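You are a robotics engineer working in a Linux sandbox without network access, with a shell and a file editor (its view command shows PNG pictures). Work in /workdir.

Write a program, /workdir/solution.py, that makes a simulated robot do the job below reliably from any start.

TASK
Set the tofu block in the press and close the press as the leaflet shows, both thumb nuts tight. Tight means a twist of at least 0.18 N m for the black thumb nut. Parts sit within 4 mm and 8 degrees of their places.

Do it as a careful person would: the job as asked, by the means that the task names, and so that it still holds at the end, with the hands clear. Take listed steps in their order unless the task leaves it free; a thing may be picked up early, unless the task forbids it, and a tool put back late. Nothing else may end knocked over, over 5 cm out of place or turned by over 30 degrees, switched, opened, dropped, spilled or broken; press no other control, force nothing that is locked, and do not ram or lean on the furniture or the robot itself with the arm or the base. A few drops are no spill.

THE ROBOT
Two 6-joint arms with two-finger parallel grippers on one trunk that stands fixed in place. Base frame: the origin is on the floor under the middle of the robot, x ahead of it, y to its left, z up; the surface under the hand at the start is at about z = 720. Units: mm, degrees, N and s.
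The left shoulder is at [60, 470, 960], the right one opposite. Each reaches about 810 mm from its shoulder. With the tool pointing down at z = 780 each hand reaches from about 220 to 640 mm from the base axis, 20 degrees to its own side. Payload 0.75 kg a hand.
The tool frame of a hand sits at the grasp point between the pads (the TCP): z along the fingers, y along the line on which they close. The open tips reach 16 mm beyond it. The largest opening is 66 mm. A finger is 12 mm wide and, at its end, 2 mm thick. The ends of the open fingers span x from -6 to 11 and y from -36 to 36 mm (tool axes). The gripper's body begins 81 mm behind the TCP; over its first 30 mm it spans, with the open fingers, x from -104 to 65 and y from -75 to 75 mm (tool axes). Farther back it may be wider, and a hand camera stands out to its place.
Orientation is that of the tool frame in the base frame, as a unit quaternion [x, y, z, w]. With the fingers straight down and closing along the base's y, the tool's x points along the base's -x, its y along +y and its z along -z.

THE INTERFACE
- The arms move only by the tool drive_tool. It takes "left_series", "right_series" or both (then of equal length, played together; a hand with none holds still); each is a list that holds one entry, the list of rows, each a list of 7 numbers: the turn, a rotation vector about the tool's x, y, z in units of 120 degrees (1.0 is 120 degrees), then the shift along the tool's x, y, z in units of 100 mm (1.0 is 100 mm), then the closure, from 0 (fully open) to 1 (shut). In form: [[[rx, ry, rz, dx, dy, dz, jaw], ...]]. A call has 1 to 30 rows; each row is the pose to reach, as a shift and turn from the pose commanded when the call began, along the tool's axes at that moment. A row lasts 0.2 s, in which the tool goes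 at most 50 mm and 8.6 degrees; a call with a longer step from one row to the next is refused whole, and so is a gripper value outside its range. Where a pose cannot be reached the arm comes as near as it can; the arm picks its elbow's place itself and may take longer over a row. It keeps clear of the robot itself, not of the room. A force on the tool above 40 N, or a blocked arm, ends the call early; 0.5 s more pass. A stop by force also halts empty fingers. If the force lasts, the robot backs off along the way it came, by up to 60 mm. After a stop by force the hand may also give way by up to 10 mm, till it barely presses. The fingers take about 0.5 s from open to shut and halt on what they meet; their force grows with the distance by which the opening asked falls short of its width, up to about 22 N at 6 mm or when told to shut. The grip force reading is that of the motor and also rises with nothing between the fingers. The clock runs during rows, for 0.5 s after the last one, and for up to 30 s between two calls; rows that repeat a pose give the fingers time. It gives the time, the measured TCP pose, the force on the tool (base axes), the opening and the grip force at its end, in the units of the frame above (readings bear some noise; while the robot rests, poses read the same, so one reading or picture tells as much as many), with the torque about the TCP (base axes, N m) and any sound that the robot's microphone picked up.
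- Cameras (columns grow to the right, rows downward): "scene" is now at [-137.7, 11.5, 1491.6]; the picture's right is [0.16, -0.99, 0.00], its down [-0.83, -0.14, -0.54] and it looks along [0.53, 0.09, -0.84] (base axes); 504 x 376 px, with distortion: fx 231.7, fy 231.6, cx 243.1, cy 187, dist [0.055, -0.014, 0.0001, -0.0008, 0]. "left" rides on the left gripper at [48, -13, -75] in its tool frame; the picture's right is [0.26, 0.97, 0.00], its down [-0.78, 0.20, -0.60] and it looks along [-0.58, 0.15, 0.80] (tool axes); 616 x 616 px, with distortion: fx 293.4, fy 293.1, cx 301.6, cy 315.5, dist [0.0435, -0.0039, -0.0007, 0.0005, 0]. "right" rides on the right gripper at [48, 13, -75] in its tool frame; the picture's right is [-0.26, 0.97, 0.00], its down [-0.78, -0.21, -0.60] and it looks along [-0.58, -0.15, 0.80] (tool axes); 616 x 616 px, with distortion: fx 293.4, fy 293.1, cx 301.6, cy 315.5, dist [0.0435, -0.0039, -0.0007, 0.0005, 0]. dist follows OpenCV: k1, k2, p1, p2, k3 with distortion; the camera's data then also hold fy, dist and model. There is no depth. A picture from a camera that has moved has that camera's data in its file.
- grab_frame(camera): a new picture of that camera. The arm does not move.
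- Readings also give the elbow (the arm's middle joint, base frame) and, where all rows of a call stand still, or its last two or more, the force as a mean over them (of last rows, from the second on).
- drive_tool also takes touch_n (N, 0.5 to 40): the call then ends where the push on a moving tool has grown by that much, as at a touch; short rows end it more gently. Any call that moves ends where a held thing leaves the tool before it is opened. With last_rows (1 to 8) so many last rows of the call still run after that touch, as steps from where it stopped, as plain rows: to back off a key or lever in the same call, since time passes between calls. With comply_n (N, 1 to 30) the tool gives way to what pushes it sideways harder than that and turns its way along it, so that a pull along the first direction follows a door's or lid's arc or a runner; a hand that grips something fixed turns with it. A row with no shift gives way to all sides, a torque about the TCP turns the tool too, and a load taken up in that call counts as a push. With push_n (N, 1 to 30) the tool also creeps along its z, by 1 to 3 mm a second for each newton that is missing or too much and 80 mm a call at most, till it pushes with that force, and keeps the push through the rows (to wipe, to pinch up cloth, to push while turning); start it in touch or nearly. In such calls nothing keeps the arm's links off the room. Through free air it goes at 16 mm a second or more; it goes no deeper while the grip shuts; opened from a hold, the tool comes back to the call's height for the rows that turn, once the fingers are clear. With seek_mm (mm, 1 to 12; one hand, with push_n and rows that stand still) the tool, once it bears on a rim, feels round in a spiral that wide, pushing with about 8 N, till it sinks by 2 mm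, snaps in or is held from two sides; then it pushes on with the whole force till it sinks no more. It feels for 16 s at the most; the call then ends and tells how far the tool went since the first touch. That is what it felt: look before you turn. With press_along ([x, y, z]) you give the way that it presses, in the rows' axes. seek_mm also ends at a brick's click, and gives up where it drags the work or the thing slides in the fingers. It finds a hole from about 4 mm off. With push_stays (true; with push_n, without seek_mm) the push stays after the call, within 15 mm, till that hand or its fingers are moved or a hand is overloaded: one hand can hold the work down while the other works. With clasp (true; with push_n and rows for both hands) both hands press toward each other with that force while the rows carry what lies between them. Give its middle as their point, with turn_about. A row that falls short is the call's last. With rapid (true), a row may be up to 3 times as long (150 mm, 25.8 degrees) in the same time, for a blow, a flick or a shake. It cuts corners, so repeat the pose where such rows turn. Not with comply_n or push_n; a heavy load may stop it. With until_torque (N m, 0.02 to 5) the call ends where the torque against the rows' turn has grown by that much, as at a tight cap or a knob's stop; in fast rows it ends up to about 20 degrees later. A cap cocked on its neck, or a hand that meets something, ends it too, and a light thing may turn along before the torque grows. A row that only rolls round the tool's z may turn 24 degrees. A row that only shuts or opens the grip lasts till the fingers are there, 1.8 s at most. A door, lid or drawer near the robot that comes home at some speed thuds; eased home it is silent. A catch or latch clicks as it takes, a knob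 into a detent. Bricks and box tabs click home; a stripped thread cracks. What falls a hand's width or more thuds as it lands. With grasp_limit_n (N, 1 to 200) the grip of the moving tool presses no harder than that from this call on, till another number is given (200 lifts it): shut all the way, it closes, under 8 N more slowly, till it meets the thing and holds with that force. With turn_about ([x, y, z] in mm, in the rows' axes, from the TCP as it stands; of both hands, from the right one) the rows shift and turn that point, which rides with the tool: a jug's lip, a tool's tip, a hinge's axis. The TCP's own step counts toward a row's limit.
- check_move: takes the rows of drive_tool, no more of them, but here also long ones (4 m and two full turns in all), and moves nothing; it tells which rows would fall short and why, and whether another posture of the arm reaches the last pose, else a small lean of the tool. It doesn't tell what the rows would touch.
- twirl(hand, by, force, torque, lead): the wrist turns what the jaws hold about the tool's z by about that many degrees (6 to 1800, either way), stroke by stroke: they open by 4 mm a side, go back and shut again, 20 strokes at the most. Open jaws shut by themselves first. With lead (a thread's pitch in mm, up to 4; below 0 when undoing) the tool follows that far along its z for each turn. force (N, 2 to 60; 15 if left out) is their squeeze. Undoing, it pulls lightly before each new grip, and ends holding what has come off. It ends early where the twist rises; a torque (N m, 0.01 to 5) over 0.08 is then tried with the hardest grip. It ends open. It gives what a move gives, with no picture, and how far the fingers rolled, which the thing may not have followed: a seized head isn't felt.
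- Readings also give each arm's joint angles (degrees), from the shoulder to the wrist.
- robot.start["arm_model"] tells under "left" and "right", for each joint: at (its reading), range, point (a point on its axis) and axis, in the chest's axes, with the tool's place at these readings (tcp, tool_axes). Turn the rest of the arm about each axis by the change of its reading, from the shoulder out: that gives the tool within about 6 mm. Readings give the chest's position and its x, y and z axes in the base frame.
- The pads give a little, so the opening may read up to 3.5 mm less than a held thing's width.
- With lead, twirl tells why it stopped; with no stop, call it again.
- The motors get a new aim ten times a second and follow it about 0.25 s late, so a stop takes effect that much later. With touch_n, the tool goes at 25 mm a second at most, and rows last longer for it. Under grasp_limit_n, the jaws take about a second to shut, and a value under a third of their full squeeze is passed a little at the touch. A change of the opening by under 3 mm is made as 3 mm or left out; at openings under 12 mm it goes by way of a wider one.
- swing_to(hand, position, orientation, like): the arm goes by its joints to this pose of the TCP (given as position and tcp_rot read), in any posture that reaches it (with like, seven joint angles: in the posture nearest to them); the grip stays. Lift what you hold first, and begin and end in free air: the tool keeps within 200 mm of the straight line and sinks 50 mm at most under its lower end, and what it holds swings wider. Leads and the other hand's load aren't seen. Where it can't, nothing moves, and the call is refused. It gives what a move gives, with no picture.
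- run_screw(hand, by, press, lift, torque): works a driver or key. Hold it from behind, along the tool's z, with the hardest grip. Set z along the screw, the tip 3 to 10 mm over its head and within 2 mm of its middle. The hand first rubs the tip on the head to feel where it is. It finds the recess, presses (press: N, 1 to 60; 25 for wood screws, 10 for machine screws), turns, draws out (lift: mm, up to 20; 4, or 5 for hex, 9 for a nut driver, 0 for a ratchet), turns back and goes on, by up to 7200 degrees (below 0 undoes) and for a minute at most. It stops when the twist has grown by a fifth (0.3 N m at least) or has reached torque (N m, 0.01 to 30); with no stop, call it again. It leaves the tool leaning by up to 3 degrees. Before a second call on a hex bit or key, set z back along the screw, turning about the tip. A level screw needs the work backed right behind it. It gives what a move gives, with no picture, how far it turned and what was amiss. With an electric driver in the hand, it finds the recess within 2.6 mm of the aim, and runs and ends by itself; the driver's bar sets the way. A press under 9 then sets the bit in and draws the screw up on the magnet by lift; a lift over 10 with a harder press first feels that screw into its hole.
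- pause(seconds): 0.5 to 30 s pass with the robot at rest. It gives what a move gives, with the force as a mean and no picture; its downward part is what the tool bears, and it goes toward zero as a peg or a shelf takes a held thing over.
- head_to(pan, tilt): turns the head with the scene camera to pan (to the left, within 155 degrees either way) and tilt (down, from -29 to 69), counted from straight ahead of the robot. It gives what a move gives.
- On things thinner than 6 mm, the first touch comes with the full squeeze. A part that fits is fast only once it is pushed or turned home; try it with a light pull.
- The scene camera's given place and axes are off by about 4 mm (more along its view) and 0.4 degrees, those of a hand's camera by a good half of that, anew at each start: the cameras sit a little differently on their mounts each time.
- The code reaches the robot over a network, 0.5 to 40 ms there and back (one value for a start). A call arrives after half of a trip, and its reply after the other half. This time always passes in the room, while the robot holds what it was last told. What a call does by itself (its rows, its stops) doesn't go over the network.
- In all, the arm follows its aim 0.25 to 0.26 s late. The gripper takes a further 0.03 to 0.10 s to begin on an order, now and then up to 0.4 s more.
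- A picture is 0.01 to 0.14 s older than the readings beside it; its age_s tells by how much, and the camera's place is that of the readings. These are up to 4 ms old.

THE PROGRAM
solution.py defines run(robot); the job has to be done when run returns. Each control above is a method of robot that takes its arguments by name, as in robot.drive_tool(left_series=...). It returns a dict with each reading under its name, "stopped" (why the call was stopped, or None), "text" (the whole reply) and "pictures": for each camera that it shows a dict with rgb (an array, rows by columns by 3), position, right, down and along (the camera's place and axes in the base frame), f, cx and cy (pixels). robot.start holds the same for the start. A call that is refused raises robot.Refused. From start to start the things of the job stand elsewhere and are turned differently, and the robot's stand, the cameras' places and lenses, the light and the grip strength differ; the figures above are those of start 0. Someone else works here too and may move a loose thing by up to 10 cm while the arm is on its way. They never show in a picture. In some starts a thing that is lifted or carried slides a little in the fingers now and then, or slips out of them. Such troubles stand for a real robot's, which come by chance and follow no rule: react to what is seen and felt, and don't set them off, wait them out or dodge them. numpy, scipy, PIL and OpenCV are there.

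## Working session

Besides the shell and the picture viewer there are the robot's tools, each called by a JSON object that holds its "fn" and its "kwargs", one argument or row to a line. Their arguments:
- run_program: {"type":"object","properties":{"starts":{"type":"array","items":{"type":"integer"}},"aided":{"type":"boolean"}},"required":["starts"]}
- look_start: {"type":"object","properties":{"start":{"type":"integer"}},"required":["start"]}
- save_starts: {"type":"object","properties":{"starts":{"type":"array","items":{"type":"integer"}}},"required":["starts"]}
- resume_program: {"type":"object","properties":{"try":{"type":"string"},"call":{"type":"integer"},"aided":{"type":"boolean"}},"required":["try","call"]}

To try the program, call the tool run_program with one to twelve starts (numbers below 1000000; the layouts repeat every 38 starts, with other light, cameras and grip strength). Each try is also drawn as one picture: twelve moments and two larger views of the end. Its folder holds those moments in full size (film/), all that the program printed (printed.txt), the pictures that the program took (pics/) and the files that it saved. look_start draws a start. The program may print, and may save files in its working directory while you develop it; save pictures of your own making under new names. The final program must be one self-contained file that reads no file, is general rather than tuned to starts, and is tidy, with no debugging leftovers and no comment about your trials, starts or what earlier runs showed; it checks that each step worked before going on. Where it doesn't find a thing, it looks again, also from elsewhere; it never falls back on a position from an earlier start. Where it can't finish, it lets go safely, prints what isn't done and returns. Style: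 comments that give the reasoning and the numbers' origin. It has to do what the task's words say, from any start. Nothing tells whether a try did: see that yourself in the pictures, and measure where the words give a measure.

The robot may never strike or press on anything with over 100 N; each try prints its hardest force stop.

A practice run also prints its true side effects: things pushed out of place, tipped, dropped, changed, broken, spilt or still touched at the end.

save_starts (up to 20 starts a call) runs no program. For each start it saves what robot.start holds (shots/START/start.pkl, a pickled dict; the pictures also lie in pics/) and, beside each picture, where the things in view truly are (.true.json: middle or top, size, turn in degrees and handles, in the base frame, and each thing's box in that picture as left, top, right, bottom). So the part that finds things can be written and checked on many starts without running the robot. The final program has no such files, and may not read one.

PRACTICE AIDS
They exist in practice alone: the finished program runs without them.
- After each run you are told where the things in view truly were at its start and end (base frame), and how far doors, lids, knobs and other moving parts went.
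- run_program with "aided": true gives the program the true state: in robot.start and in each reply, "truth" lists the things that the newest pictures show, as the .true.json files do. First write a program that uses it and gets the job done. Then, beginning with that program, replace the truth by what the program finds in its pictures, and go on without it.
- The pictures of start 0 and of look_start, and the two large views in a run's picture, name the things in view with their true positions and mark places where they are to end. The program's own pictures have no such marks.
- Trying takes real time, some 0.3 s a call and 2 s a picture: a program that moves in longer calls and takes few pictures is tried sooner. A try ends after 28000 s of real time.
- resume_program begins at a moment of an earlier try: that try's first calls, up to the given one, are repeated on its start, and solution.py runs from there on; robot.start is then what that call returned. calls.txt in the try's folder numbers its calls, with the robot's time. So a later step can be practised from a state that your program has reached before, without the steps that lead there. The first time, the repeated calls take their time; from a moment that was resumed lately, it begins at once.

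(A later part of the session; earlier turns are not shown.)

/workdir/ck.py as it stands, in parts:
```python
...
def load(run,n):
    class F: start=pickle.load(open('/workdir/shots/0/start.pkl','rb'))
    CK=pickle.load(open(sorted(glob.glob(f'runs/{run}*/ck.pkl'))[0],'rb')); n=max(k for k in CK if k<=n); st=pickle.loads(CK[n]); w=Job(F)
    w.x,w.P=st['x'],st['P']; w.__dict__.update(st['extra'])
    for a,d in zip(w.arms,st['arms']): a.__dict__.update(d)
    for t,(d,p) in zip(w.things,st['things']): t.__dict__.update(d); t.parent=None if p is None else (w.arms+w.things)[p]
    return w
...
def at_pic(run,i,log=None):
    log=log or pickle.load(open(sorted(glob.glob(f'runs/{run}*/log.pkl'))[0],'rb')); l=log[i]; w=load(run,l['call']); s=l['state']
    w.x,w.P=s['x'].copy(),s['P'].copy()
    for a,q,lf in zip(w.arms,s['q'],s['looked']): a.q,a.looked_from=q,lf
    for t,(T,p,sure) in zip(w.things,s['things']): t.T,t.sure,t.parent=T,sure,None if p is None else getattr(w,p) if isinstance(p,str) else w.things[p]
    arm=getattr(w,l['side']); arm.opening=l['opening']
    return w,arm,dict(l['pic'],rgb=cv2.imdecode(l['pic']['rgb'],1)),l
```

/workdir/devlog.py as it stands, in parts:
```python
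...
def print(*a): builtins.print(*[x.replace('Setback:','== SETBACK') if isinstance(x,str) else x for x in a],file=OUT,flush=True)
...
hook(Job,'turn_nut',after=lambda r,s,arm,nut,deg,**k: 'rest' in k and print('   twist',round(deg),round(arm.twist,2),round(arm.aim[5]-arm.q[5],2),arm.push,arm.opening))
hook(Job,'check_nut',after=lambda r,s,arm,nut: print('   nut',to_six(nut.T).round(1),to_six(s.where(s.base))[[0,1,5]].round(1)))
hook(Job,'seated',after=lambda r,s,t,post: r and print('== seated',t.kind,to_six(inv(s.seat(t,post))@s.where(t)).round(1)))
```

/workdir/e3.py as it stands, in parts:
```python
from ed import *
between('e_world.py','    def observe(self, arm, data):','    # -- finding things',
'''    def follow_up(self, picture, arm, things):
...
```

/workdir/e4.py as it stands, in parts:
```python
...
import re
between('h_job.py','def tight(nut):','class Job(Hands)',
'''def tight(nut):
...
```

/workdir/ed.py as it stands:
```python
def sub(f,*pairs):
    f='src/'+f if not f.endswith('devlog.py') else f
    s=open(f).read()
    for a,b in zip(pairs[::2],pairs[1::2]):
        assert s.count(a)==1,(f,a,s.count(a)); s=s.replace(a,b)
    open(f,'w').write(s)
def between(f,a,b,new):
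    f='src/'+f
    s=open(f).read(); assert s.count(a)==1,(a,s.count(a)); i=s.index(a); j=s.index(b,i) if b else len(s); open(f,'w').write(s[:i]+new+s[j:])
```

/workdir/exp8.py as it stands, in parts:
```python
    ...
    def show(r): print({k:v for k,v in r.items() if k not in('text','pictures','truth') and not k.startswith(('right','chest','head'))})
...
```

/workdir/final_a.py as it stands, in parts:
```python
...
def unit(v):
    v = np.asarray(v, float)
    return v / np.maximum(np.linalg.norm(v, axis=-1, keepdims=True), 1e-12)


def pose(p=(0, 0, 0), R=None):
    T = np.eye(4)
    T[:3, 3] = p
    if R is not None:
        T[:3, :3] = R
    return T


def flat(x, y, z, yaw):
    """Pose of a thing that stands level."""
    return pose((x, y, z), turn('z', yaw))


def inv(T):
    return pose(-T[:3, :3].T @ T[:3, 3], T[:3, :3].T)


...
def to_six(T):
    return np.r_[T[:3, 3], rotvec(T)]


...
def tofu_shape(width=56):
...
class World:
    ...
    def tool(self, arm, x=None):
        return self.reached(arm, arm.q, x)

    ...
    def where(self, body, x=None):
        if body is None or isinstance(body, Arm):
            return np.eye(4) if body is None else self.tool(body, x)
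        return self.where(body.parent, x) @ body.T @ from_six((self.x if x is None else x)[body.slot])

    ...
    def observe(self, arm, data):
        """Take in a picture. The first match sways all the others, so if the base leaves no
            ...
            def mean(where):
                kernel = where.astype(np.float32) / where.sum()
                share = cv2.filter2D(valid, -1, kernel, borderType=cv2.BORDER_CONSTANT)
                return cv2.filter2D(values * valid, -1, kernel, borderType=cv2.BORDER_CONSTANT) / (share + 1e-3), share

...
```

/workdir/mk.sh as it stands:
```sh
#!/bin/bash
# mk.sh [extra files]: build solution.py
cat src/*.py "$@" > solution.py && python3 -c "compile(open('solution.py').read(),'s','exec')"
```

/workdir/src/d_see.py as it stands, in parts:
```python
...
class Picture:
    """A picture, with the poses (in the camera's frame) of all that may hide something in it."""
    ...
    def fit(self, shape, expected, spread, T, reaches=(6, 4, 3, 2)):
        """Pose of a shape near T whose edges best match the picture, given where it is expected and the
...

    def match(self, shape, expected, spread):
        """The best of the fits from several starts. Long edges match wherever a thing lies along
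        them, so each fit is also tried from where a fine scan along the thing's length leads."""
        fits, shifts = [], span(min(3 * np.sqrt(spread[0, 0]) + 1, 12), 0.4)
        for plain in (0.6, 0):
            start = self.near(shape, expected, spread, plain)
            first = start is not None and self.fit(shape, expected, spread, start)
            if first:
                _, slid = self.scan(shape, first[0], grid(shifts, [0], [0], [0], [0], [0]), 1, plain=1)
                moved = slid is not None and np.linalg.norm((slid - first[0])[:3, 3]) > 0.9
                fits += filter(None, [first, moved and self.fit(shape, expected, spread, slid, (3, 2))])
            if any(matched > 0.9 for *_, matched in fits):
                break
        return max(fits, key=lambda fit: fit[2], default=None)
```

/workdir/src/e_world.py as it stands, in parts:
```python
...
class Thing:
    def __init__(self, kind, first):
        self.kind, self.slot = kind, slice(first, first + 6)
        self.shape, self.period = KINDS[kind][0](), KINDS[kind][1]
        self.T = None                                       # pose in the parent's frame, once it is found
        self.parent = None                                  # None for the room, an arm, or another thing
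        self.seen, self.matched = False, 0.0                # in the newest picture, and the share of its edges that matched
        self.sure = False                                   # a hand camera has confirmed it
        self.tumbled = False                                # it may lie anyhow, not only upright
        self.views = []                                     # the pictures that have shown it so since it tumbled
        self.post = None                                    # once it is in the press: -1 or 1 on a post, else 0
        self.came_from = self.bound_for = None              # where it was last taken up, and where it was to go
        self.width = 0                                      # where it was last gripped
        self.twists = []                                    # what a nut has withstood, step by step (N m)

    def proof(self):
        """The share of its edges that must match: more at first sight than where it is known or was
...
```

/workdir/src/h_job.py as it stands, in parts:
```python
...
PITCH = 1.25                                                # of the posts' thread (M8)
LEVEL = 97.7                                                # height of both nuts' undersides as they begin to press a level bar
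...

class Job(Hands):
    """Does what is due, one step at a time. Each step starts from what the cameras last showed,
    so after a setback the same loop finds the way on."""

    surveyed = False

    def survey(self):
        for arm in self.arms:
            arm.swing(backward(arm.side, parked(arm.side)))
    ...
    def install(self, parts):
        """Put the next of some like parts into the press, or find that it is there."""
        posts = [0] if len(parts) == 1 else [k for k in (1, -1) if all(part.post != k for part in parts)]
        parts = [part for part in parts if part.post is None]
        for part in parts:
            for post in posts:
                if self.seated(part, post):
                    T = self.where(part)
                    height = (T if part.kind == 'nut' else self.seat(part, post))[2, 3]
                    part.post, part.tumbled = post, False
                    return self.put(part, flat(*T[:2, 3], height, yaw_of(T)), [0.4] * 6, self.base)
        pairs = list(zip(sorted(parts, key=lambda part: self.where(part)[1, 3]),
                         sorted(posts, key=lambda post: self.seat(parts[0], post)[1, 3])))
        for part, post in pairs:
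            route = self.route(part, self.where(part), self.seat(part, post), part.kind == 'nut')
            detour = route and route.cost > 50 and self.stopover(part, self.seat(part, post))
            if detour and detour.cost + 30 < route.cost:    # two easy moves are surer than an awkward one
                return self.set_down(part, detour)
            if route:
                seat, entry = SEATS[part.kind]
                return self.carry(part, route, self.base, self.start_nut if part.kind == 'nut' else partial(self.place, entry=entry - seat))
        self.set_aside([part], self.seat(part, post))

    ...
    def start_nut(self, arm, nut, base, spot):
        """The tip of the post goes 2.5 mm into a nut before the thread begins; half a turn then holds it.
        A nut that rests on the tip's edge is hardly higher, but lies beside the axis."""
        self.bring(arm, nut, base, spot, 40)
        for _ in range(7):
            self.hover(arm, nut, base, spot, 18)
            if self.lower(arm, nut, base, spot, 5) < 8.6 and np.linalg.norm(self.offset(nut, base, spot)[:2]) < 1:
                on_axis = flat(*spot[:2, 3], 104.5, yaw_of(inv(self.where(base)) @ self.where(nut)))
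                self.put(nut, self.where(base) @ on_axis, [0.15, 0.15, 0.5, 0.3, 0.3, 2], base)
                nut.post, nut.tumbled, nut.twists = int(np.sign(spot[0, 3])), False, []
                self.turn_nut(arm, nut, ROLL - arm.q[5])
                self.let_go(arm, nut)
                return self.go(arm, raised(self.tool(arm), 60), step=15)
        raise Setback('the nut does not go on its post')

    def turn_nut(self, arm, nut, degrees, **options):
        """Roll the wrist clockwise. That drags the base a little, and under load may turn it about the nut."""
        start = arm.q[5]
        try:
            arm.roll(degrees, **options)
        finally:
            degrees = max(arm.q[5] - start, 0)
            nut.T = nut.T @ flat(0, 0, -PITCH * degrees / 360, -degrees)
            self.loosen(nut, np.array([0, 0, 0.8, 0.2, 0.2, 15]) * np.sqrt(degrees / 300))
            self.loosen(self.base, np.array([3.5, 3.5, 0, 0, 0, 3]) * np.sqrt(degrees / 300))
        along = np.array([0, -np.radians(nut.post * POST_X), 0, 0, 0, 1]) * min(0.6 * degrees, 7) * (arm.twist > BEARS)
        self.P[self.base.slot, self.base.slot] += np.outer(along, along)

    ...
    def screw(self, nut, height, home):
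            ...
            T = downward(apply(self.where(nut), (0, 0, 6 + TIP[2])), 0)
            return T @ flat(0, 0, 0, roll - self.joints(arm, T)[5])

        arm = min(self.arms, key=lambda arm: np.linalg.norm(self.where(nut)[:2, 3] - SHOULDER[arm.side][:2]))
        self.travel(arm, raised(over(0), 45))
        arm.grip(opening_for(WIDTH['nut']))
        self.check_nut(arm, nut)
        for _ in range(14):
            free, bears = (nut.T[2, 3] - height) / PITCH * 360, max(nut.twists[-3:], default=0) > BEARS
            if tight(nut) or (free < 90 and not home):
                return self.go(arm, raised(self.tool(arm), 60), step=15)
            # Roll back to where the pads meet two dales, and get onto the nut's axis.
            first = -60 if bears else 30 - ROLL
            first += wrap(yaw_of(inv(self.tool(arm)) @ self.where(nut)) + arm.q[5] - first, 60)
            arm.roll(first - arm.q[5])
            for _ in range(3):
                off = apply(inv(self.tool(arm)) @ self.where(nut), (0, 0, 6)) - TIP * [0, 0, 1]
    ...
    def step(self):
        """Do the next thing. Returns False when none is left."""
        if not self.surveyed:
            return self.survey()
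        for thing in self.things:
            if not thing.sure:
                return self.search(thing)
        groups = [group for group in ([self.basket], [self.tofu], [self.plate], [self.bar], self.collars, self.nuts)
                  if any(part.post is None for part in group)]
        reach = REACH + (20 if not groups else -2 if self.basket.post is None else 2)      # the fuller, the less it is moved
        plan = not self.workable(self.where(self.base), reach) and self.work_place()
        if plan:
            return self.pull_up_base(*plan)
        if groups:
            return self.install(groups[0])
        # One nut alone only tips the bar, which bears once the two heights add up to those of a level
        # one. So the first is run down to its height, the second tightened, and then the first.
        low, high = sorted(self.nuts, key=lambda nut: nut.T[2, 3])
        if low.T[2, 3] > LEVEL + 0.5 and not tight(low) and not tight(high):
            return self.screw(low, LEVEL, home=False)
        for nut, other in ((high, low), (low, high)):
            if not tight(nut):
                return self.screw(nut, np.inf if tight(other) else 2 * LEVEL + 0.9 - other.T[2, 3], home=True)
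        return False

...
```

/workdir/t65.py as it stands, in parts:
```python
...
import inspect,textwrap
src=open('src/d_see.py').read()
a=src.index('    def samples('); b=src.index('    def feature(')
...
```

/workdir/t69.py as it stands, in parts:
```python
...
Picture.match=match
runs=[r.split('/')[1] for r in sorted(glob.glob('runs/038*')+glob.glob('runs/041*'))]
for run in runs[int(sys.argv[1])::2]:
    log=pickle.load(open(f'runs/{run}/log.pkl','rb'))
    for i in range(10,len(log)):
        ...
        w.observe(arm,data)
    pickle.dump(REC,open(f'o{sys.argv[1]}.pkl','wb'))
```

```bash
cd /workdir; export OMP_NUM_THREADS=1 OPENBLAS_NUM_THREADS=1; cat > e5.py <<'E'
from ed import *
sub('d_see.py',
'''        them, so each fit is also tried from where a fine scan along the thing's length leads."""''',
'''        them, so each fit is also tried from where a fine scan along the thing's length leads. A rim's
        inner edge passes for its outer one at the wrong distance, so the best is tried nearer and farther."""''',
'''        return max(fits, key=lambda fit: fit[2], default=None)''',
'''        best = max(fits, key=lambda fit: fit[2], default=None)
        if best and 0.6 < best[2] < 0.975:
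            for start in [pose(unit(best[0][:3, 3]) * farther) @ best[0] for farther in (-4, 4)]:
                other = self.fit(shape, expected, spread, start, (4, 3, 2))
                best = other if other and other[2] > best[2] + 0.02 else best
        return best''')
sub('e_world.py',
'''        self.twists = []                                    # what a nut has withstood, step by step (N m)
''','''        self.twists = []                                    # what a nut has withstood, step by step (N m)
        self.counted = np.inf                               # a nut's height on its post, going by the turns it was given
''')
sub('h_job.py',
'''class Job(Hands):''','''def height_of(nut):
    """How high a nut is on its post. One that is run too deep tips the bar and jams the other, while
    one that is left too high does no harm; so the count of its turns caps what the pictures show."""
    return min(nut.T[2, 3], nut.counted + 0.6)


class Job(Hands):''',
'''                    part.post, part.tumbled = post, False
''','''                    part.post, part.tumbled, part.counted = post, False, np.inf
''',
'''                nut.post, nut.tumbled, nut.twists = int(np.sign(spot[0, 3])), False, []
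''','''                nut.post, nut.tumbled, nut.twists, nut.counted = int(np.sign(spot[0, 3])), False, [], on_axis[2, 3]
''',
'''            nut.T = nut.T @ flat(0, 0, -PITCH * degrees / 360, -degrees)
''','''            nut.T = nut.T @ flat(0, 0, -PITCH * degrees / 360, -degrees)
            nut.counted -= PITCH * degrees / 360
''',
'''(nut.T[2, 3] - height) / PITCH''','''(height_of(nut) - height) / PITCH''',
'''        low, high = sorted(self.nuts, key=lambda nut: nut.T[2, 3])
        if low.T[2, 3] > LEVEL + 0.5''','''        low, high = sorted(self.nuts, key=height_of)
        if height_of(low) > LEVEL + 0.5''',
'''2 * LEVEL + 0.9 - other.T[2, 3]''','''2 * LEVEL + 0.9 - height_of(other)''')
sub('devlog.py',"print('   nut',to_six(nut.T).round(1),","print('   nut',to_six(nut.T).round(1),'counted %.1f'%nut.counted,")
E
python e5.py; cat dev.py | head -20; ./mk.sh; time python t67.py 2>&1 | tail -45
```

```text
import pickle,glob,time,sys
for f in sorted(glob.glob('/workdir/src/*.py')):
    exec(compile(open(f).read(),f,'exec'))
np.set_printoptions(precision=2, suppress=True, linewidth=200)
from mont import mont
NAMES = {'tofu press base': 'base', 'press basket': 'basket', 'tofu block': 'tofu', 'pressing plate': 'plate', 'cross bar': 'bar', 'white collar': 'collar', 'black thumb nut': 'nut','grey prep board':'board'}
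def truth_poses(truth):
    return [(NAMES[t['name']], flat(*t['centre'][:2], t['foot_top_z'][0], t['yaw'])) for t in truth if t['name'] in NAMES]
def draw(pic, items, scale=1, gap=3):
    im = cv2.resize(np.clip(pic.image[:, :, ::-1],0,255).astype(np.uint8), None, fx=scale, fy=scale, interpolation=cv2.INTER_CUBIC)
    for k, (sh, T) in enumerate(items):
        pic.blocks=items[:k]+items[k+1:]
        own, uv, nr, outl, pol = pic.samples(sh, T, gap)
        for p, q in zip((uv + .5) * scale - .5, pol): cv2.circle(im, tuple(np.round(p * 16).astype(int)), 12, (0, 0, 255) if q else (255, 0, 0), -1, cv2.LINE_AA, 4)
    return im
True
215 base0.99 boar0.65 bar0.99 plat0.72 bask0.99 coll0.99 | nuts [None, None]
255 base0.96 boar0.81 bar0.96 plat0.70 bask0.97 coll1.00 coll1.00 | nuts [None, None]
-- 0
286 base0.99 boar0.98 bar0.74 bask0.91 nut0.89 coll1.00 | nut [ 75.8   0.3 104.3  -0.2  -0.1 -18.9] sd z 0.28 | bar [-0.1 -0.6 75.  -1. ] coll 87.1 base [440.7  35.6 729.1 -90. ]
347 base1.00 boar0.98 bar1.00 plat0.95 bask0.93 nut0.86 | nut [ 75.7   0.3 104.5  -0.2  -0.1 -18.9] sd z 0.31 | bar [ 0.  -0.7 75.2 -1.4] coll 87.2 base [440.8  35.5 729.1 -90.2]
357 base0.95 boar0.97 bar0.81 plat1.00 bask0.90 nut0.86 coll1.00 | nut [ 76.    0.8 106.1  -0.4   0.1  40. ] sd z 0.37 | bar [ 0.   0.  75.4 -1.9] coll 87.4 base [438.6  37.1 729.1 -89.9]
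366 base0.97 boar0.98 bar0.85 plat1.00 bask0.81 nut0.85 | nut [ 75.9   0.4 103.3  -0.4   0.4 100.1] sd z 0.33 | bar [ 0.  -0.2 75.5 -2.4] coll 87.4 base [440.7  34.  729.1 -89.5]
376 base1.00 boar0.99 bar0.80 plat0.96 bask0.87 nut0.87 coll1.00 | nut [ 75.9   0.3 101.5  -0.2   0.6 159.7] sd z 0.31 | bar [ 0.4 -0.3 75.9 -2.9] coll 87.2 base [441.3  33.6 729.1 -89.5]
384 base0.99 boar0.98 bar0.80 plat1.00 bask0.87 nut0.88 | nut [  75.8    0.3  100.3   -0.1   -0.6 -140.5] sd z 0.31 | bar [ 0.3 -0.5 76.  -3.2] coll 87.2 base [441.   33.2 729.1 -89.8]
394 base0.99 boar0.97 bar0.95 plat0.97 bask0.81 nut0.86 | nut [ 75.8   0.2  99.   -0.2  -0.4 -80.3] sd z 0.30 | bar [-0.4 -0.5 77.  -2.3] coll 87.2 base [440.9  32.3 729.1 -89.8]
403 base0.99 boar0.98 bar0.98 plat1.00 bask0.86 nut0.86 | nut [ 75.8   0.2  97.8  -0.3  -0.2 -20.6] sd z 0.29 | bar [-0.2 -0.9 77.6 -2.7] coll 87.2 base [441.5  31.3 729.1 -89.5]
412 base0.99 boar0.98 bar0.97 plat1.00 bask0.81 nut0.85 | nut [75.7  0.2 96.9 -0.4  0.  39.9] sd z 0.30 | bar [-0.1 -1.  78.1 -3.1] coll 87.2 base [441.4  31.4 729.1 -89.5]
420 base0.99 boar0.98 bar0.96 plat0.99 bask0.87 nut0.86 | nut [75.7  0.2 95.9 -0.4  0.4 99.7] sd z 0.30 | bar [-0.  -1.2 78.4 -3.4] coll 87.2 base [441.2  30.7 729.1 -89.4]
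429 base0.99 boar0.98 bar0.97 plat1.00 bask0.77 nut0.89 | nut [ 75.7   0.1  94.7  -0.1   0.5 159.7] sd z 0.29 | bar [ 0.2 -1.3 78.8 -3.8] coll 87.2 base [441.1  30.9 729.1 -89.5]
440 base0.99 boar0.97 bar0.94 plat1.00 bask0.81 nut0.89 | nut [ 75.6   0.1  94.7  -0.3   0.3 154.8] sd z 0.27 | bar [ 0.1 -1.5 79.2 -4. ] coll 87.2 base [441.1  31.  729.1 -89.6]
452 base1.00 boar0.97 bar0.97 plat1.00 bask0.83 nut0.86 | nut [ 75.7   0.1  95.   -0.3   0.2 124.2] sd z 0.27 | bar [ 0.1 -1.6 78.7 -4.2] coll 87.2 base [441.5  30.8 729.1 -89.8]
-- 20
286 base0.99 boar0.98 bar0.75 bask0.93 nut0.89 coll1.00 | nut [ 75.8   0.3 104.3  -0.2  -0.   41. ] sd z 0.28 | bar [-0.1 -0.6 75.  -1. ] coll 87.1 base [440.7  35.6 729.1 -90. ]
347 base1.00 boar0.98 bar1.00 plat0.95 bask0.95 nut0.86 | nut [ 75.7   0.3 104.5  -0.3  -0.   41.1] sd z 0.31 | bar [ 0.  -0.7 75.2 -1.4] coll 87.2 base [440.8  35.5 729.1 -90.2]
357 base0.94 boar0.97 bar0.81 plat1.00 bask0.88 nut0.86 coll1.00 | nut [ 76.    0.8 106.1  -0.3   0.3 100. ] sd z 0.37 | bar [ 0.   0.  75.4 -2. ] coll 87.4 base [438.6  37.1 729.1 -89.9]
366 base0.88 boar0.97 bar0.83 plat1.00 bask0.81 nut0.86 | nut [ 76.1   0.7 105.8  -0.    0.8 160.1] sd z 0.38 | bar [ 0.1  0.5 75.6 -2.3] coll 87.4 base [438.6  35.2 729.1 -89.3]
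376 base0.96 boar0.97 bar0.81 plat0.93 bask0.83 nut0.88 coll1.00 | nut [  76.3    0.9  105.3   -0.4   -0.6 -140.3] sd z 0.37 | bar [ 0.4  0.8 75.7 -2.9] coll 87.6 base [438.2  35.4 729.  -89.2]
384 base0.96 boar0.96 bar0.82 plat0.95 bask0.84 nut0.89 | nut [ 76.3   1.  104.8  -0.6  -0.3 -80.5] sd z 0.36 | bar [ 0.4  1.  75.9 -3.3] coll 87.6 base [437.2  35.4 729.  -89.5]
394 base0.97 boar0.96 bar0.81 plat0.94 bask0.76 nut0.87 | nut [ 76.3   1.  103.9  -0.6   0.  -20.4] sd z 0.35 | bar [-0.1  1.2 76.  -3.6] coll 87.7 base [436.9  34.7 729.  -89.5]
403 base0.96 boar0.97 bar0.81 plat1.00 bask0.83 nut0.87 | nut [ 76.4   1.  103.   -0.4   0.4  39.4] sd z 0.34 | bar [-0.3  1.2 76.1 -3.9] coll 87.7 base [437.3  33.7 729.  -89.2]
412 base0.96 boar0.96 bar0.81 plat1.00 bask0.78 nut0.86 | nut [ 76.3   1.  102.1  -0.3   0.7  99.8] sd z 0.35 | bar [-0.2  1.2 76.3 -4. ] coll 87.7 base [437.2  33.8 729.  -89.2]
420 base0.91 boar0.97 bar0.81 plat1.00 bask0.83 nut0.88 | nut [ 76.2   0.9 100.8   0.3   1.  159.7] sd z 0.37 | bar [-0.   1.1 76.7 -4.1] coll 87.7 base [437.3  32.9 729.  -89.1]
429 base0.91 boar0.97 bar0.80 plat1.00 bask0.78 nut0.87 | nut [  76.2    0.8   99.5   -0.6   -0.6 -140.2] sd z 0.37 | bar [ 0.1  1.  77.  -4.4] coll 87.7 base [437.3  32.9 729.  -89.3]
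440 base0.89 boar0.97 bar0.86 plat1.00 bask0.81 nut0.88 | nut [  76.1    0.6   99.2   -0.3   -0.6 -145.1] sd z 0.36 | bar [ 0.   0.8 78.1 -4.7] coll 87.7 base [437.5  33.  729.  -89.5]
452 base0.98 boar0.98 bar0.99 plat1.00 bask0.82 nut0.92 | nut [  75.9    0.2   97.     0.1   -0.8 -175.6] sd z 0.30 | bar [-0.  -0.2 77.7 -4.7] coll 87.7 base [440.3  31.4 729.  -89.9]
-- 40
286 base0.99 boar0.98 bar0.74 bask0.95 nut0.88 coll1.00 | nut [ 75.8   0.3 104.3  -0.3  -0.   41.1] sd z 0.28 | bar [-0.1 -0.6 75.  -1. ] coll 87.1 base [440.7  35.6 729.1 -90. ]
347 base1.00 boar0.98 bar1.00 plat0.95 bask0.93 nut0.85 | nut [ 75.7   0.3 104.6  -0.3  -0.   41.1] sd z 0.31 | bar [ 0.  -0.7 75.2 -1.3] coll 87.2 base [440.8  35.5 729.1 -90.2]
357 base0.94 boar0.97 bar0.81 plat1.00 bask0.88 nut0.86 coll1.00 | nut [ 76.    0.8 106.1  -0.3   0.3 100. ] sd z 0.37 | bar [ 0.   0.  75.4 -2. ] coll 87.4 base [438.6  37.1 729.1 -89.9]
366 base0.88 boar0.97 bar0.81 plat1.00 bask0.83 nut0.85 | nut [ 76.1   0.7 105.8  -0.    0.8 160.1] sd z 0.39 | bar [ 0.1  0.5 75.6 -2.3] coll 87.4 base [438.6  35.2 729.1 -89.3]
376 base0.95 boar0.97 bar0.81 plat0.93 bask0.83 nut0.88 coll1.00 | nut [  76.3    0.9  105.3   -0.4   -0.6 -140.3] sd z 0.37 | bar [ 0.4  0.8 75.7 -2.9] coll 87.6 base [438.2  35.4 729.  -89.2]
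384 base0.96 boar0.96 bar0.83 plat0.98 bask0.83 nut0.88 | nut [ 76.3   1.  104.8  -0.6  -0.3 -80.5] sd z 0.36 | bar [ 0.4  1.  75.8 -3.3] coll 87.6 base [437.3  35.4 729.  -89.5]
394 base0.96 boar0.97 bar0.81 plat0.94 bask0.77 nut0.87 | nut [ 76.3   1.  103.9  -0.6   0.  -20.3] sd z 0.35 | bar [-0.1  1.2 76.  -3.7] coll 87.7 base [436.9  34.6 729.  -89.5]
403 base0.96 boar0.97 bar0.81 plat1.00 bask0.84 nut0.87 | nut [ 76.4   1.  102.9  -0.5   0.4  39.4] sd z 0.33 | bar [-0.2  1.2 76.2 -3.9] coll 87.7 base [437.3  33.7 729.  -89.2]
412 base0.97 boar0.96 bar0.81 plat1.00 bask0.78 nut0.89 | nut [ 76.3   1.  102.1  -0.3   0.7  99.8] sd z 0.34 | bar [-0.2  1.2 76.5 -4. ] coll 87.7 base [437.2  33.8 729.  -89.2]
420 base0.92 boar0.97 bar0.80 plat1.00 bask0.83 nut0.88 | nut [ 76.2   0.9 100.8   0.3   1.  159.7] sd z 0.36 | bar [-0.   1.1 76.8 -4.1] coll 87.7 base [437.2  32.9 729.  -89.1]
429 base0.91 boar0.97 bar0.81 plat1.00 bask0.80 nut0.88 | nut [  76.2    0.8   99.5   -0.6   -0.6 -140.2] sd z 0.38 | bar [ 0.1  1.  77.2 -4.5] coll 87.7 base [437.3  32.9 729.  -89.3]
440 base0.99 boar0.97 bar0.89 plat1.00 bask0.80 nut0.88 | nut [  75.9    0.2   96.6   -0.2   -0.6 -145.2] sd z 0.29 | bar [-0.  -0.2 77.1 -4.6] coll 87.7 base [440.   31.4 729.  -89.6]
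452 base1.00 boar0.98 bar0.97 plat1.00 bask0.84 nut0.89 | nut [  75.9    0.1   95.7    0.1   -0.7 -175.8] sd z 0.27 | bar [-0.  -0.5 76.9 -4.7] coll 87.7 base [441.3  30.8 729.  -89.9]
real	1m16.994s
user	1m14.283s
sys	0m3.494s
```

```bash
cd /workdir; export OMP_NUM_THREADS=1 OPENBLAS_NUM_THREADS=1; cat > e5.py <<'E'
from ed import *
sub('d_see.py',
'''inner edge passes for its outer one at the wrong distance, so the best is tried nearer and farther."""''',
'''inner edge passes for its outer one at a wrong distance, so the best fit is tried again from
        4 mm to either side along the way in which it is least sure."""''',
'''            for start in [pose(unit(best[0][:3, 3]) * farther) @ best[0] for farther in (-4, 4)]:
''','''            way = np.linalg.eigh(np.linalg.inv(best[1] + np.linalg.inv(spread))[:3, :3])[1][:, -1]
            for start in [best[0] @ pose(shift * way) for shift in (-4, 4)]:
''')
E
python e5.py; ./mk.sh; time python t67.py 2>&1 | tail -42 | cut -c1-150
```

```text
-- 0
286 base0.99 boar0.98 bar0.74 bask0.91 nut0.89 coll1.00 | nut [ 75.8   0.3 104.3  -0.2  -0.1 -18.9] sd z 0.28 | bar [-0.1 -0.6 75.  -1. ] coll 87.1 ba
347 base1.00 boar0.98 bar1.00 plat0.96 bask0.94 nut0.88 | nut [ 75.7   0.3 104.5  -0.2  -0.1 -18.8] sd z 0.31 | bar [ 0.  -0.7 75.2 -1.4] coll 87.2 ba
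357 base0.99 boar0.98 bar0.80 plat1.00 bask0.91 nut0.87 | nut [ 75.7   0.3 103.3  -0.4  -0.   40.1] sd z 0.31 | bar [-0.1 -0.7 75.4 -2. ] coll 87.2 ba
366 base0.99 boar0.98 bar0.85 plat1.00 bask0.81 nut0.88 | nut [ 75.7   0.2 102.2  -0.4   0.3 100.2] sd z 0.30 | bar [-0.  -0.7 75.6 -2.3] coll 87.2 ba
376 base1.00 boar0.98 bar0.80 plat0.96 bask0.85 nut0.87 coll1.00 | nut [ 75.8   0.2 101.1  -0.3   0.5 159.7] sd z 0.30 | bar [ 0.4 -0.6 76.1 -2.8] col
384 base0.99 boar0.98 bar0.80 plat1.00 bask0.88 nut0.88 | nut [  75.7    0.2  100.1    0.    -0.5 -140.5] sd z 0.30 | bar [ 0.3 -0.7 76.2 -3.1] coll 8
394 base0.99 boar0.98 bar0.93 plat0.99 bask0.82 nut0.87 | nut [ 75.7   0.2  98.9  -0.2  -0.4 -80.3] sd z 0.30 | bar [-0.2 -0.7 77.  -3.4] coll 87.2 ba
403 base0.99 boar0.98 bar0.96 plat0.97 bask0.83 nut0.86 | nut [ 75.7   0.1  97.8  -0.3  -0.2 -20.6] sd z 0.29 | bar [-0.3 -0.9 77.6 -3.5] coll 87.2 ba
412 base0.99 boar0.98 bar0.96 plat1.00 bask0.79 nut0.85 | nut [75.7  0.1 96.9 -0.4 -0.  39.9] sd z 0.30 | bar [-0.2 -1.  78.1 -3.6] coll 87.2 base [44
420 base0.99 boar0.98 bar0.96 plat1.00 bask0.83 nut0.86 | nut [75.7  0.1 95.9 -0.4  0.3 99.7] sd z 0.30 | bar [-0.  -1.2 78.3 -3.8] coll 87.2 base [44
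429 base0.99 boar0.98 bar0.92 plat1.00 bask0.79 nut0.89 | nut [ 75.7   0.1  94.7  -0.1   0.5 159.7] sd z 0.29 | bar [ 0.2 -1.2 78.7 -4. ] coll 87.2 ba
440 base1.00 boar0.97 bar0.94 plat1.00 bask0.80 nut0.89 | nut [ 75.6   0.   94.7  -0.3   0.2 154.8] sd z 0.27 | bar [ 0.1 -1.4 79.  -4.2] coll 87.2 ba
452 base1.00 boar0.97 bar0.98 plat1.00 bask0.82 nut0.86 | nut [ 75.7   0.1  95.   -0.3   0.2 124.2] sd z 0.27 | bar [ 0.1 -1.6 78.5 -4.4] coll 87.2 ba
-- 20
286 base0.99 boar0.98 bar0.74 bask0.95 nut0.89 coll1.00 | nut [ 75.8   0.3 104.3  -0.2  -0.   41. ] sd z 0.28 | bar [-0.1 -0.6 75.  -1. ] coll 87.1 ba
347 base1.00 boar0.98 bar1.00 plat0.96 bask0.92 nut0.85 | nut [ 75.7   0.3 104.5  -0.3  -0.   41.1] sd z 0.31 | bar [ 0.  -0.7 75.2 -1.4] coll 87.2 ba
357 base0.99 boar0.98 bar0.79 plat1.00 bask0.91 nut0.87 | nut [ 75.7   0.3 103.3  -0.4   0.2 100.1] sd z 0.30 | bar [-0.1 -0.7 75.4 -2. ] coll 87.2 ba
366 base0.99 boar0.98 bar0.85 plat1.00 bask0.80 nut0.86 | nut [ 75.7   0.2 102.2  -0.3   0.6 160.2] sd z 0.30 | bar [-0.  -0.7 75.6 -2.3] coll 87.2 ba
376 base1.00 boar0.99 bar0.85 bask0.84 nut0.87 coll1.00 | nut [  75.8    0.2  101.    -0.    -0.6 -140.3] sd z 0.30 | bar [ 0.4 -0.5 76.3 -2.8] coll 8
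384 base0.99 boar0.98 bar0.80 plat1.00 bask0.86 nut0.89 | nut [ 75.7   0.2 100.1  -0.2  -0.4 -80.5] sd z 0.30 | bar [ 0.3 -0.8 76.4 -3.1] coll 87.2 ba
394 base0.99 boar0.98 bar0.96 plat0.99 bask0.81 nut0.87 | nut [ 75.7   0.2  98.9  -0.3  -0.2 -20.3] sd z 0.30 | bar [-0.2 -0.8 77.3 -3.3] coll 87.2 ba
403 base0.99 boar0.98 bar0.98 plat1.00 bask0.79 nut0.87 | nut [75.7  0.2 97.8 -0.3  0.  39.5] sd z 0.29 | bar [-0.3 -1.  77.8 -3.5] coll 87.2 base [44
412 base0.99 boar0.98 bar0.96 plat1.00 bask0.80 nut0.87 | nut [75.7  0.2 96.9 -0.4  0.2 99.8] sd z 0.30 | bar [-0.2 -1.1 78.3 -3.5] coll 87.2 base [44
420 base0.99 boar0.98 bar0.99 plat1.00 bask0.85 nut0.88 | nut [ 75.7   0.1  95.9  -0.1   0.6 159.7] sd z 0.29 | bar [-0.  -1.3 78.5 -3.7] coll 87.2 ba
429 base0.99 boar0.98 bar0.94 plat1.00 bask0.77 nut0.88 | nut [  75.7    0.1   94.7   -0.2   -0.4 -140.2] sd z 0.29 | bar [ 0.2 -1.3 78.9 -3.9] coll 8
440 base1.00 boar0.97 bar0.94 plat1.00 bask0.80 nut0.87 | nut [  75.6    0.    94.7    0.1   -0.3 -145.2] sd z 0.27 | bar [ 0.1 -1.5 79.2 -4.2] coll 8
452 base1.00 boar0.97 bar0.97 plat1.00 bask0.83 nut0.87 | nut [  75.7    0.1   95.     0.2   -0.4 -175.8] sd z 0.27 | bar [ 0.1 -1.6 78.7 -4.3] coll 8
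-- 40
286 base0.99 boar0.98 bar0.74 bask0.93 nut0.88 coll1.00 | nut [ 75.8   0.3 104.3  -0.3  -0.   41.1] sd z 0.28 | bar [-0.1 -0.6 75.  -1. ] coll 87.1 ba
347 base1.00 boar0.98 bar1.00 plat0.96 bask0.94 nut0.85 | nut [ 75.7   0.3 104.5  -0.3  -0.   41.1] sd z 0.31 | bar [ 0.  -0.7 75.2 -1.4] coll 87.2 ba
357 base0.98 boar0.98 bar0.80 plat1.00 bask0.91 nut0.87 | nut [ 75.7   0.3 103.3  -0.4   0.2 100.1] sd z 0.30 | bar [-0.1 -0.7 75.4 -2. ] coll 87.2 ba
366 base0.99 boar0.98 bar0.85 plat1.00 bask0.81 nut0.85 | nut [ 75.7   0.2 102.3  -0.3   0.6 160.2] sd z 0.30 | bar [-0.  -0.7 75.6 -2.3] coll 87.2 ba
376 base1.00 boar0.98 bar0.79 plat0.96 bask0.89 nut0.87 coll1.00 | nut [  75.8    0.2  101.1   -0.    -0.6 -140.3] sd z 0.30 | bar [ 0.4 -0.6 76.1 -2.
384 base0.99 boar0.98 bar0.80 plat1.00 bask0.86 nut0.89 | nut [ 75.7   0.2 100.1  -0.2  -0.4 -80.5] sd z 0.30 | bar [ 0.3 -0.8 76.2 -3. ] coll 87.2 ba
394 base0.99 boar0.98 bar0.93 plat0.90 bask0.79 nut0.87 | nut [ 75.7   0.2  99.   -0.3  -0.2 -20.3] sd z 0.30 | bar [-0.2 -0.7 77.1 -3.4] coll 87.2 ba
403 base0.99 boar0.98 bar0.95 plat0.97 bask0.83 nut0.87 | nut [75.7  0.2 97.7 -0.3  0.  39.5] sd z 0.29 | bar [-0.3 -0.9 77.6 -3.5] coll 87.2 base [44
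412 base0.99 boar0.98 bar0.96 plat0.99 bask0.80 nut0.87 | nut [75.7  0.2 96.8 -0.4  0.2 99.8] sd z 0.30 | bar [-0.2 -1.  78.1 -3.6] coll 87.2 base [44
420 base0.99 boar0.98 bar0.97 plat1.00 bask0.84 nut0.88 | nut [ 75.7   0.1  95.9  -0.1   0.6 159.7] sd z 0.30 | bar [-0.  -1.2 78.4 -3.7] coll 87.2 ba
429 base0.99 boar0.98 bar0.95 plat0.99 bask0.78 nut0.88 | nut [  75.7    0.1   94.7   -0.2   -0.4 -140.2] sd z 0.29 | bar [ 0.2 -1.2 78.8 -4. ] coll 8
440 base1.00 boar0.97 bar0.96 plat1.00 bask0.80 nut0.88 | nut [  75.6    0.    94.7    0.1   -0.3 -145.2] sd z 0.27 | bar [ 0.1 -1.5 79.1 -4.2] coll 8
452 base1.00 boar0.97 bar0.97 plat1.00 bask0.82 nut0.87 | nut [  75.7    0.1   95.     0.2   -0.4 -175.8] sd z 0.27 | bar [ 0.1 -1.6 78.4 -4.4] coll 8
real	1m15.444s
user	1m12.638s
sys	0m3.436s
```

```bash
cd /workdir; export OMP_NUM_THREADS=1 OPENBLAS_NUM_THREADS=1; cat > t71.py <<'E'
"""old and new match over logged pictures"""
from ck import *
import textwrap
src=open('src_bak10/d_see.py').read(); exec(textwrap.dedent(src[src.index('    def match('):])); OLD=match; NEW=Picture.match
REC=[]; CUR={}
def both(self,shape,expected,spread):
    a=NEW(self,shape,expected,spread)
    return a
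runs=[r.split('/')[1] for r in sorted(glob.glob('runs/038*')+glob.glob('runs/041*'))][4:]
for run in runs[int(sys.argv[1])::2]:
    log=pickle.load(open(f'runs/{run}/log.pkl','rb'))
    for i in range(10,len(log),2):
        rec=[]
        for f in (OLD,NEW):
            Picture.match=f
            w,arm,data,l=at_pic(run,i,log)
            if w.tofu.parent is arm: w.tofu.shape=tofu_shape(min(56,arm.opening+1))
            t0=time.process_time(); w.observe(arm,data)
            rec.append(([(t.kind,t.matched,t.seen,None if t.T is None else w.where(t),t.parent is arm) for t in w.things],time.process_time()-t0,w.tool(arm)))
        REC.append((run,i,rec,l['truth']))
    pickle.dump(REC,open(f'o{sys.argv[1]}.pkl','wb'))
E
rm o0.pkl o1.pkl; (timeout 500 python t71.py 0 > n1.txt 2>&1 &) ; time timeout 500 python t71.py 1 > n2.txt 2>&1; tail -n 3 n1.txt n2.txt
cat > t72.py <<'E'
from dev import *
import collections
o=pickle.load(open('o0.pkl','rb'))+pickle.load(open('o1.pkl','rb')); print(len(o),collections.Counter(r[0] for r in o),'cpu',np.mean([[r[2][0][1],r[2][1][1]] for r in o],0))
for run,i,(A,B),truth in o:
    d=np.linalg.norm((A[2]-B[2])[:3,3]); ch=[(a[0],round(a[1],2),round(b[1],2),a[2],b[2],round(np.linalg.norm((a[3]-b[3])[:3,3]),1)) for a,b in zip(A[0],B[0]) if a[3] is not None and (a[2]!=b[2] or a[2] and (abs(a[1]-b[1])>0.06 or np.linalg.norm((a[3]-b[3])[:3,3])>0.8))]
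    if d>0.8 or any(c[3]!=c[4] or c[5]>0.8 for c in ch): print(run,i,'tool %.1f'%d,' '.join('%s %.2f>%.2f %d%d %.1f;'%c for c in ch))
E
python t72.py
```

```text
==> n1.txt <==

==> n2.txt <==
253 Counter({'038_start68': 74, '038_start72': 64, '038_start69': 58, '038_start70': 57}) cpu [1.4  1.56]
038_start68 146 tool 0.1 plate 0.48>0.99 01 1.6;
038_start70 50 tool 0.5 board 0.61>0.64 01 0.2; plate 0.84>0.94 11 0.5;
038_start69 68 tool 0.1 board 0.60>0.63 01 0.0;
038_start69 122 tool 0.1 plate 0.90>0.92 11 1.8;
real	8m20.019s
user	7m46.371s
sys	0m24.465s
```

View /workdir/runs/044_start118/film.png

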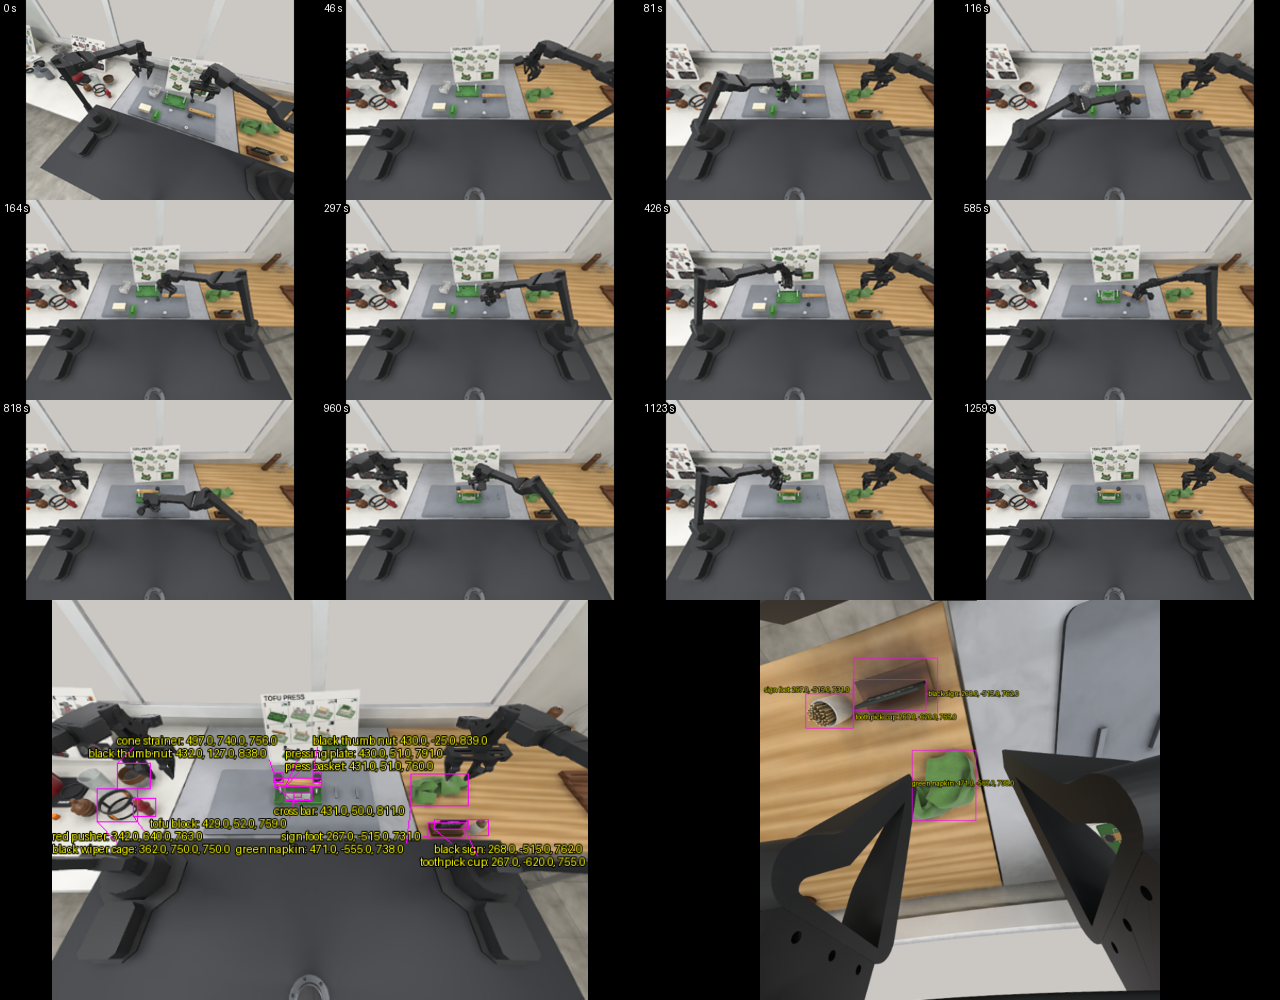

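```bash
cd /workdir; sed -n 36,135p runs/044_start118/calls.txt | cut -c1-150; ls runs/044_start118/pics/*.png | sed 's/.*\///' | head -70 | tr '\n' ' '; cat mont.py
```

```text
36 84.8 s drive_tool
37 86.3 s drive_tool
38 86.3 s grab_frame
39 89.1 s drive_tool
40 89.1 s grab_frame
41 91.7 s drive_tool
42 91.8 s grab_frame
43 93.8 s drive_tool
44 93.8 s grab_frame
45 96.1 s drive_tool
46 96.1 s grab_frame
47 97.7 s drive_tool
48 97.7 s grab_frame
49 99.9 s drive_tool
50 99.9 s grab_frame
51 101.6 s drive_tool
52 101.6 s grab_frame
53 103.6 s drive_tool
54 103.6 s grab_frame
55 105.4 s drive_tool
56 105.4 s grab_frame
57 107.6 s drive_tool
58 107.6 s grab_frame
59 110.0 s drive_tool
60 110.0 s grab_frame
61 111.8 s drive_tool
62 111.8 s grab_frame
63 114.2 s drive_tool
64 114.2 s grab_frame
65 116.0 s drive_tool
66 116.0 s grab_frame
67 118.3 s drive_tool
68 118.3 s grab_frame
69 119.0 s grab_frame
70 121.4 s drive_tool
71 121.4 s grab_frame
72 123.8 s drive_tool
73 126.3 s drive_tool
74 127.2 s drive_tool
75 128.1 s drive_tool
76 129.2 s drive_tool
77 131.0 s drive_tool
78 132.1 s drive_tool
79 132.1 s grab_frame
80 135.6 s drive_tool
81 136.4 s swing_to
82 137.3 s drive_tool
83 138.0 s swing_to
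84 138.9 s drive_tool
85 147.0 s drive_tool
86 149.9 s drive_tool
87 153.6 s drive_tool
88 153.7 s grab_frame
89 155.7 s drive_tool
90 157.6 s drive_tool
91 157.6 s grab_frame
92 160.2 s swing_to
93 161.1 s drive_tool
94 162.2 s drive_tool
95 163.9 s drive_tool
96 164.7 s swing_to
97 165.6 s drive_tool
98 169.5 s drive_tool
99 169.5 s grab_frame
100 189.8 s drive_tool
101 189.8 s grab_frame
102 210.1 s swing_to
103 211.0 s drive_tool
104 212.9 s drive_tool
105 213.7 s swing_to
106 214.6 s drive_tool
107 223.0 s drive_tool
108 223.7 s drive_tool
109 223.7 s grab_frame
110 252.5 s drive_tool
111 254.2 s drive_tool
112 254.2 s grab_frame
113 279.0 s drive_tool
114 279.9 s drive_tool
115 281.5 s drive_tool
116 283.1 s drive_tool
117 283.1 s grab_frame
118 288.9 s drive_tool
119 290.6 s drive_tool
120 290.6 s grab_frame
121 293.0 s drive_tool
122 293.0 s grab_frame
123 297.0 s drive_tool
124 297.0 s grab_frame
125 300.9 s drive_tool
126 300.9 s grab_frame
127 304.8 s drive_tool
128 306.5 s drive_tool
129 307.6 s drive_tool
130 307.6 s grab_frame
131 317.3 s drive_tool
132 320.7 s drive_tool
133 320.7 s grab_frame
134 322.9 s drive_tool
135 324.8 s drive_tool
000_left.png 000_right.png 000_scene.png 004_scene.png 007_left.png 008_left.png 011_left.png 014_left.png 016_left.png 019_left.png 023_right.png 024_right.png 027_right.png 030_right.png 032_right.png 035_right.png 041_left.png 045_left.png 050_left.png 052_left.png 055_left.png 057_left.png 059_left.png 062_left.png 064_left.png 066_left.png 069_left.png 071_left.png 073_left.png 076_left.png 078_left.png 080_left.png 083_left.png 085_left.png 086_left.png 088_left.png 098_left.png 109_right.png 113_right.png 122_right.png 125_right.png 135_right.png 139_right.png 145_right.png 148_right.png 150_right.png 153_right.png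 155_right.png 159_right.png 163_left.png 166_left.png 170_left.png 172_left.png 175_left.png 177_left.png 179_left.png 183_left.png 186_left.png 193_left.png 196_left.png 199_left.png 208_left.png 211_left.png 214_left.png 218_left.png 220_left.png 222_left.png 224_left.png 227_left.png 229_left.png import sys,cv2,numpy as np
def mont(files,out,cols=3,scale=1.0,crop=None):
    ims=[]
    for f in files:
        im=cv2.imread(f) if isinstance(f,str) else f
        if crop: im=im[crop[1]:crop[3],crop[0]:crop[2]]
        if scale!=1: im=cv2.resize(im,None,fx=scale,fy=scale,interpolation=cv2.INTER_CUBIC if scale>1 else cv2.INTER_AREA)
        ims.append(im)
    h=max(i.shape[0] for i in ims); w=max(i.shape[1] for i in ims)
    rows=(len(ims)+cols-1)//cols
    M=np.zeros((rows*h,cols*w,3),np.uint8)
    for k,i in enumerate(ims):
        M[k//cols*h:k//cols*h+i.shape[0],k%cols*w:k%cols*w+i.shape[1]]=i
    cv2.imwrite(out,M)
if __name__=='__main__':
    out=sys.argv[1]; cols=int(sys.argv[2]); scale=float(sys.argv[3])
    crop=None; files=sys.argv[4:]
    if ',' in files[0]: crop=[int(x) for x in files[0].split(',')]; files=files[1:]
    mont(files,out,cols,scale,crop)
```

```bash
cd /workdir; P=runs/044_start118/pics; python mont.py v/a.png 5 0.55 $(for n in 041 045 050 052 055 057 059 062 064 066 069 071 073 076 078 080 083 085 088 098; do echo $P/${n}_left.png; done); sed -n 20,36p runs/044_start118/calls.txt
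```

```text
20 50.8 s drive_tool
21 50.8 s grab_frame
22 56.4 s drive_tool
23 56.5 s grab_frame
24 59.9 s drive_tool
25 59.9 s grab_frame
26 62.8 s drive_tool
27 62.8 s grab_frame
28 69.2 s drive_tool
29 73.7 s drive_tool
30 75.8 s drive_tool
31 75.8 s grab_frame
32 79.2 s drive_tool
33 81.0 s drive_tool
34 81.0 s grab_frame
35 83.4 s drive_tool
36 84.8 s drive_tool
```

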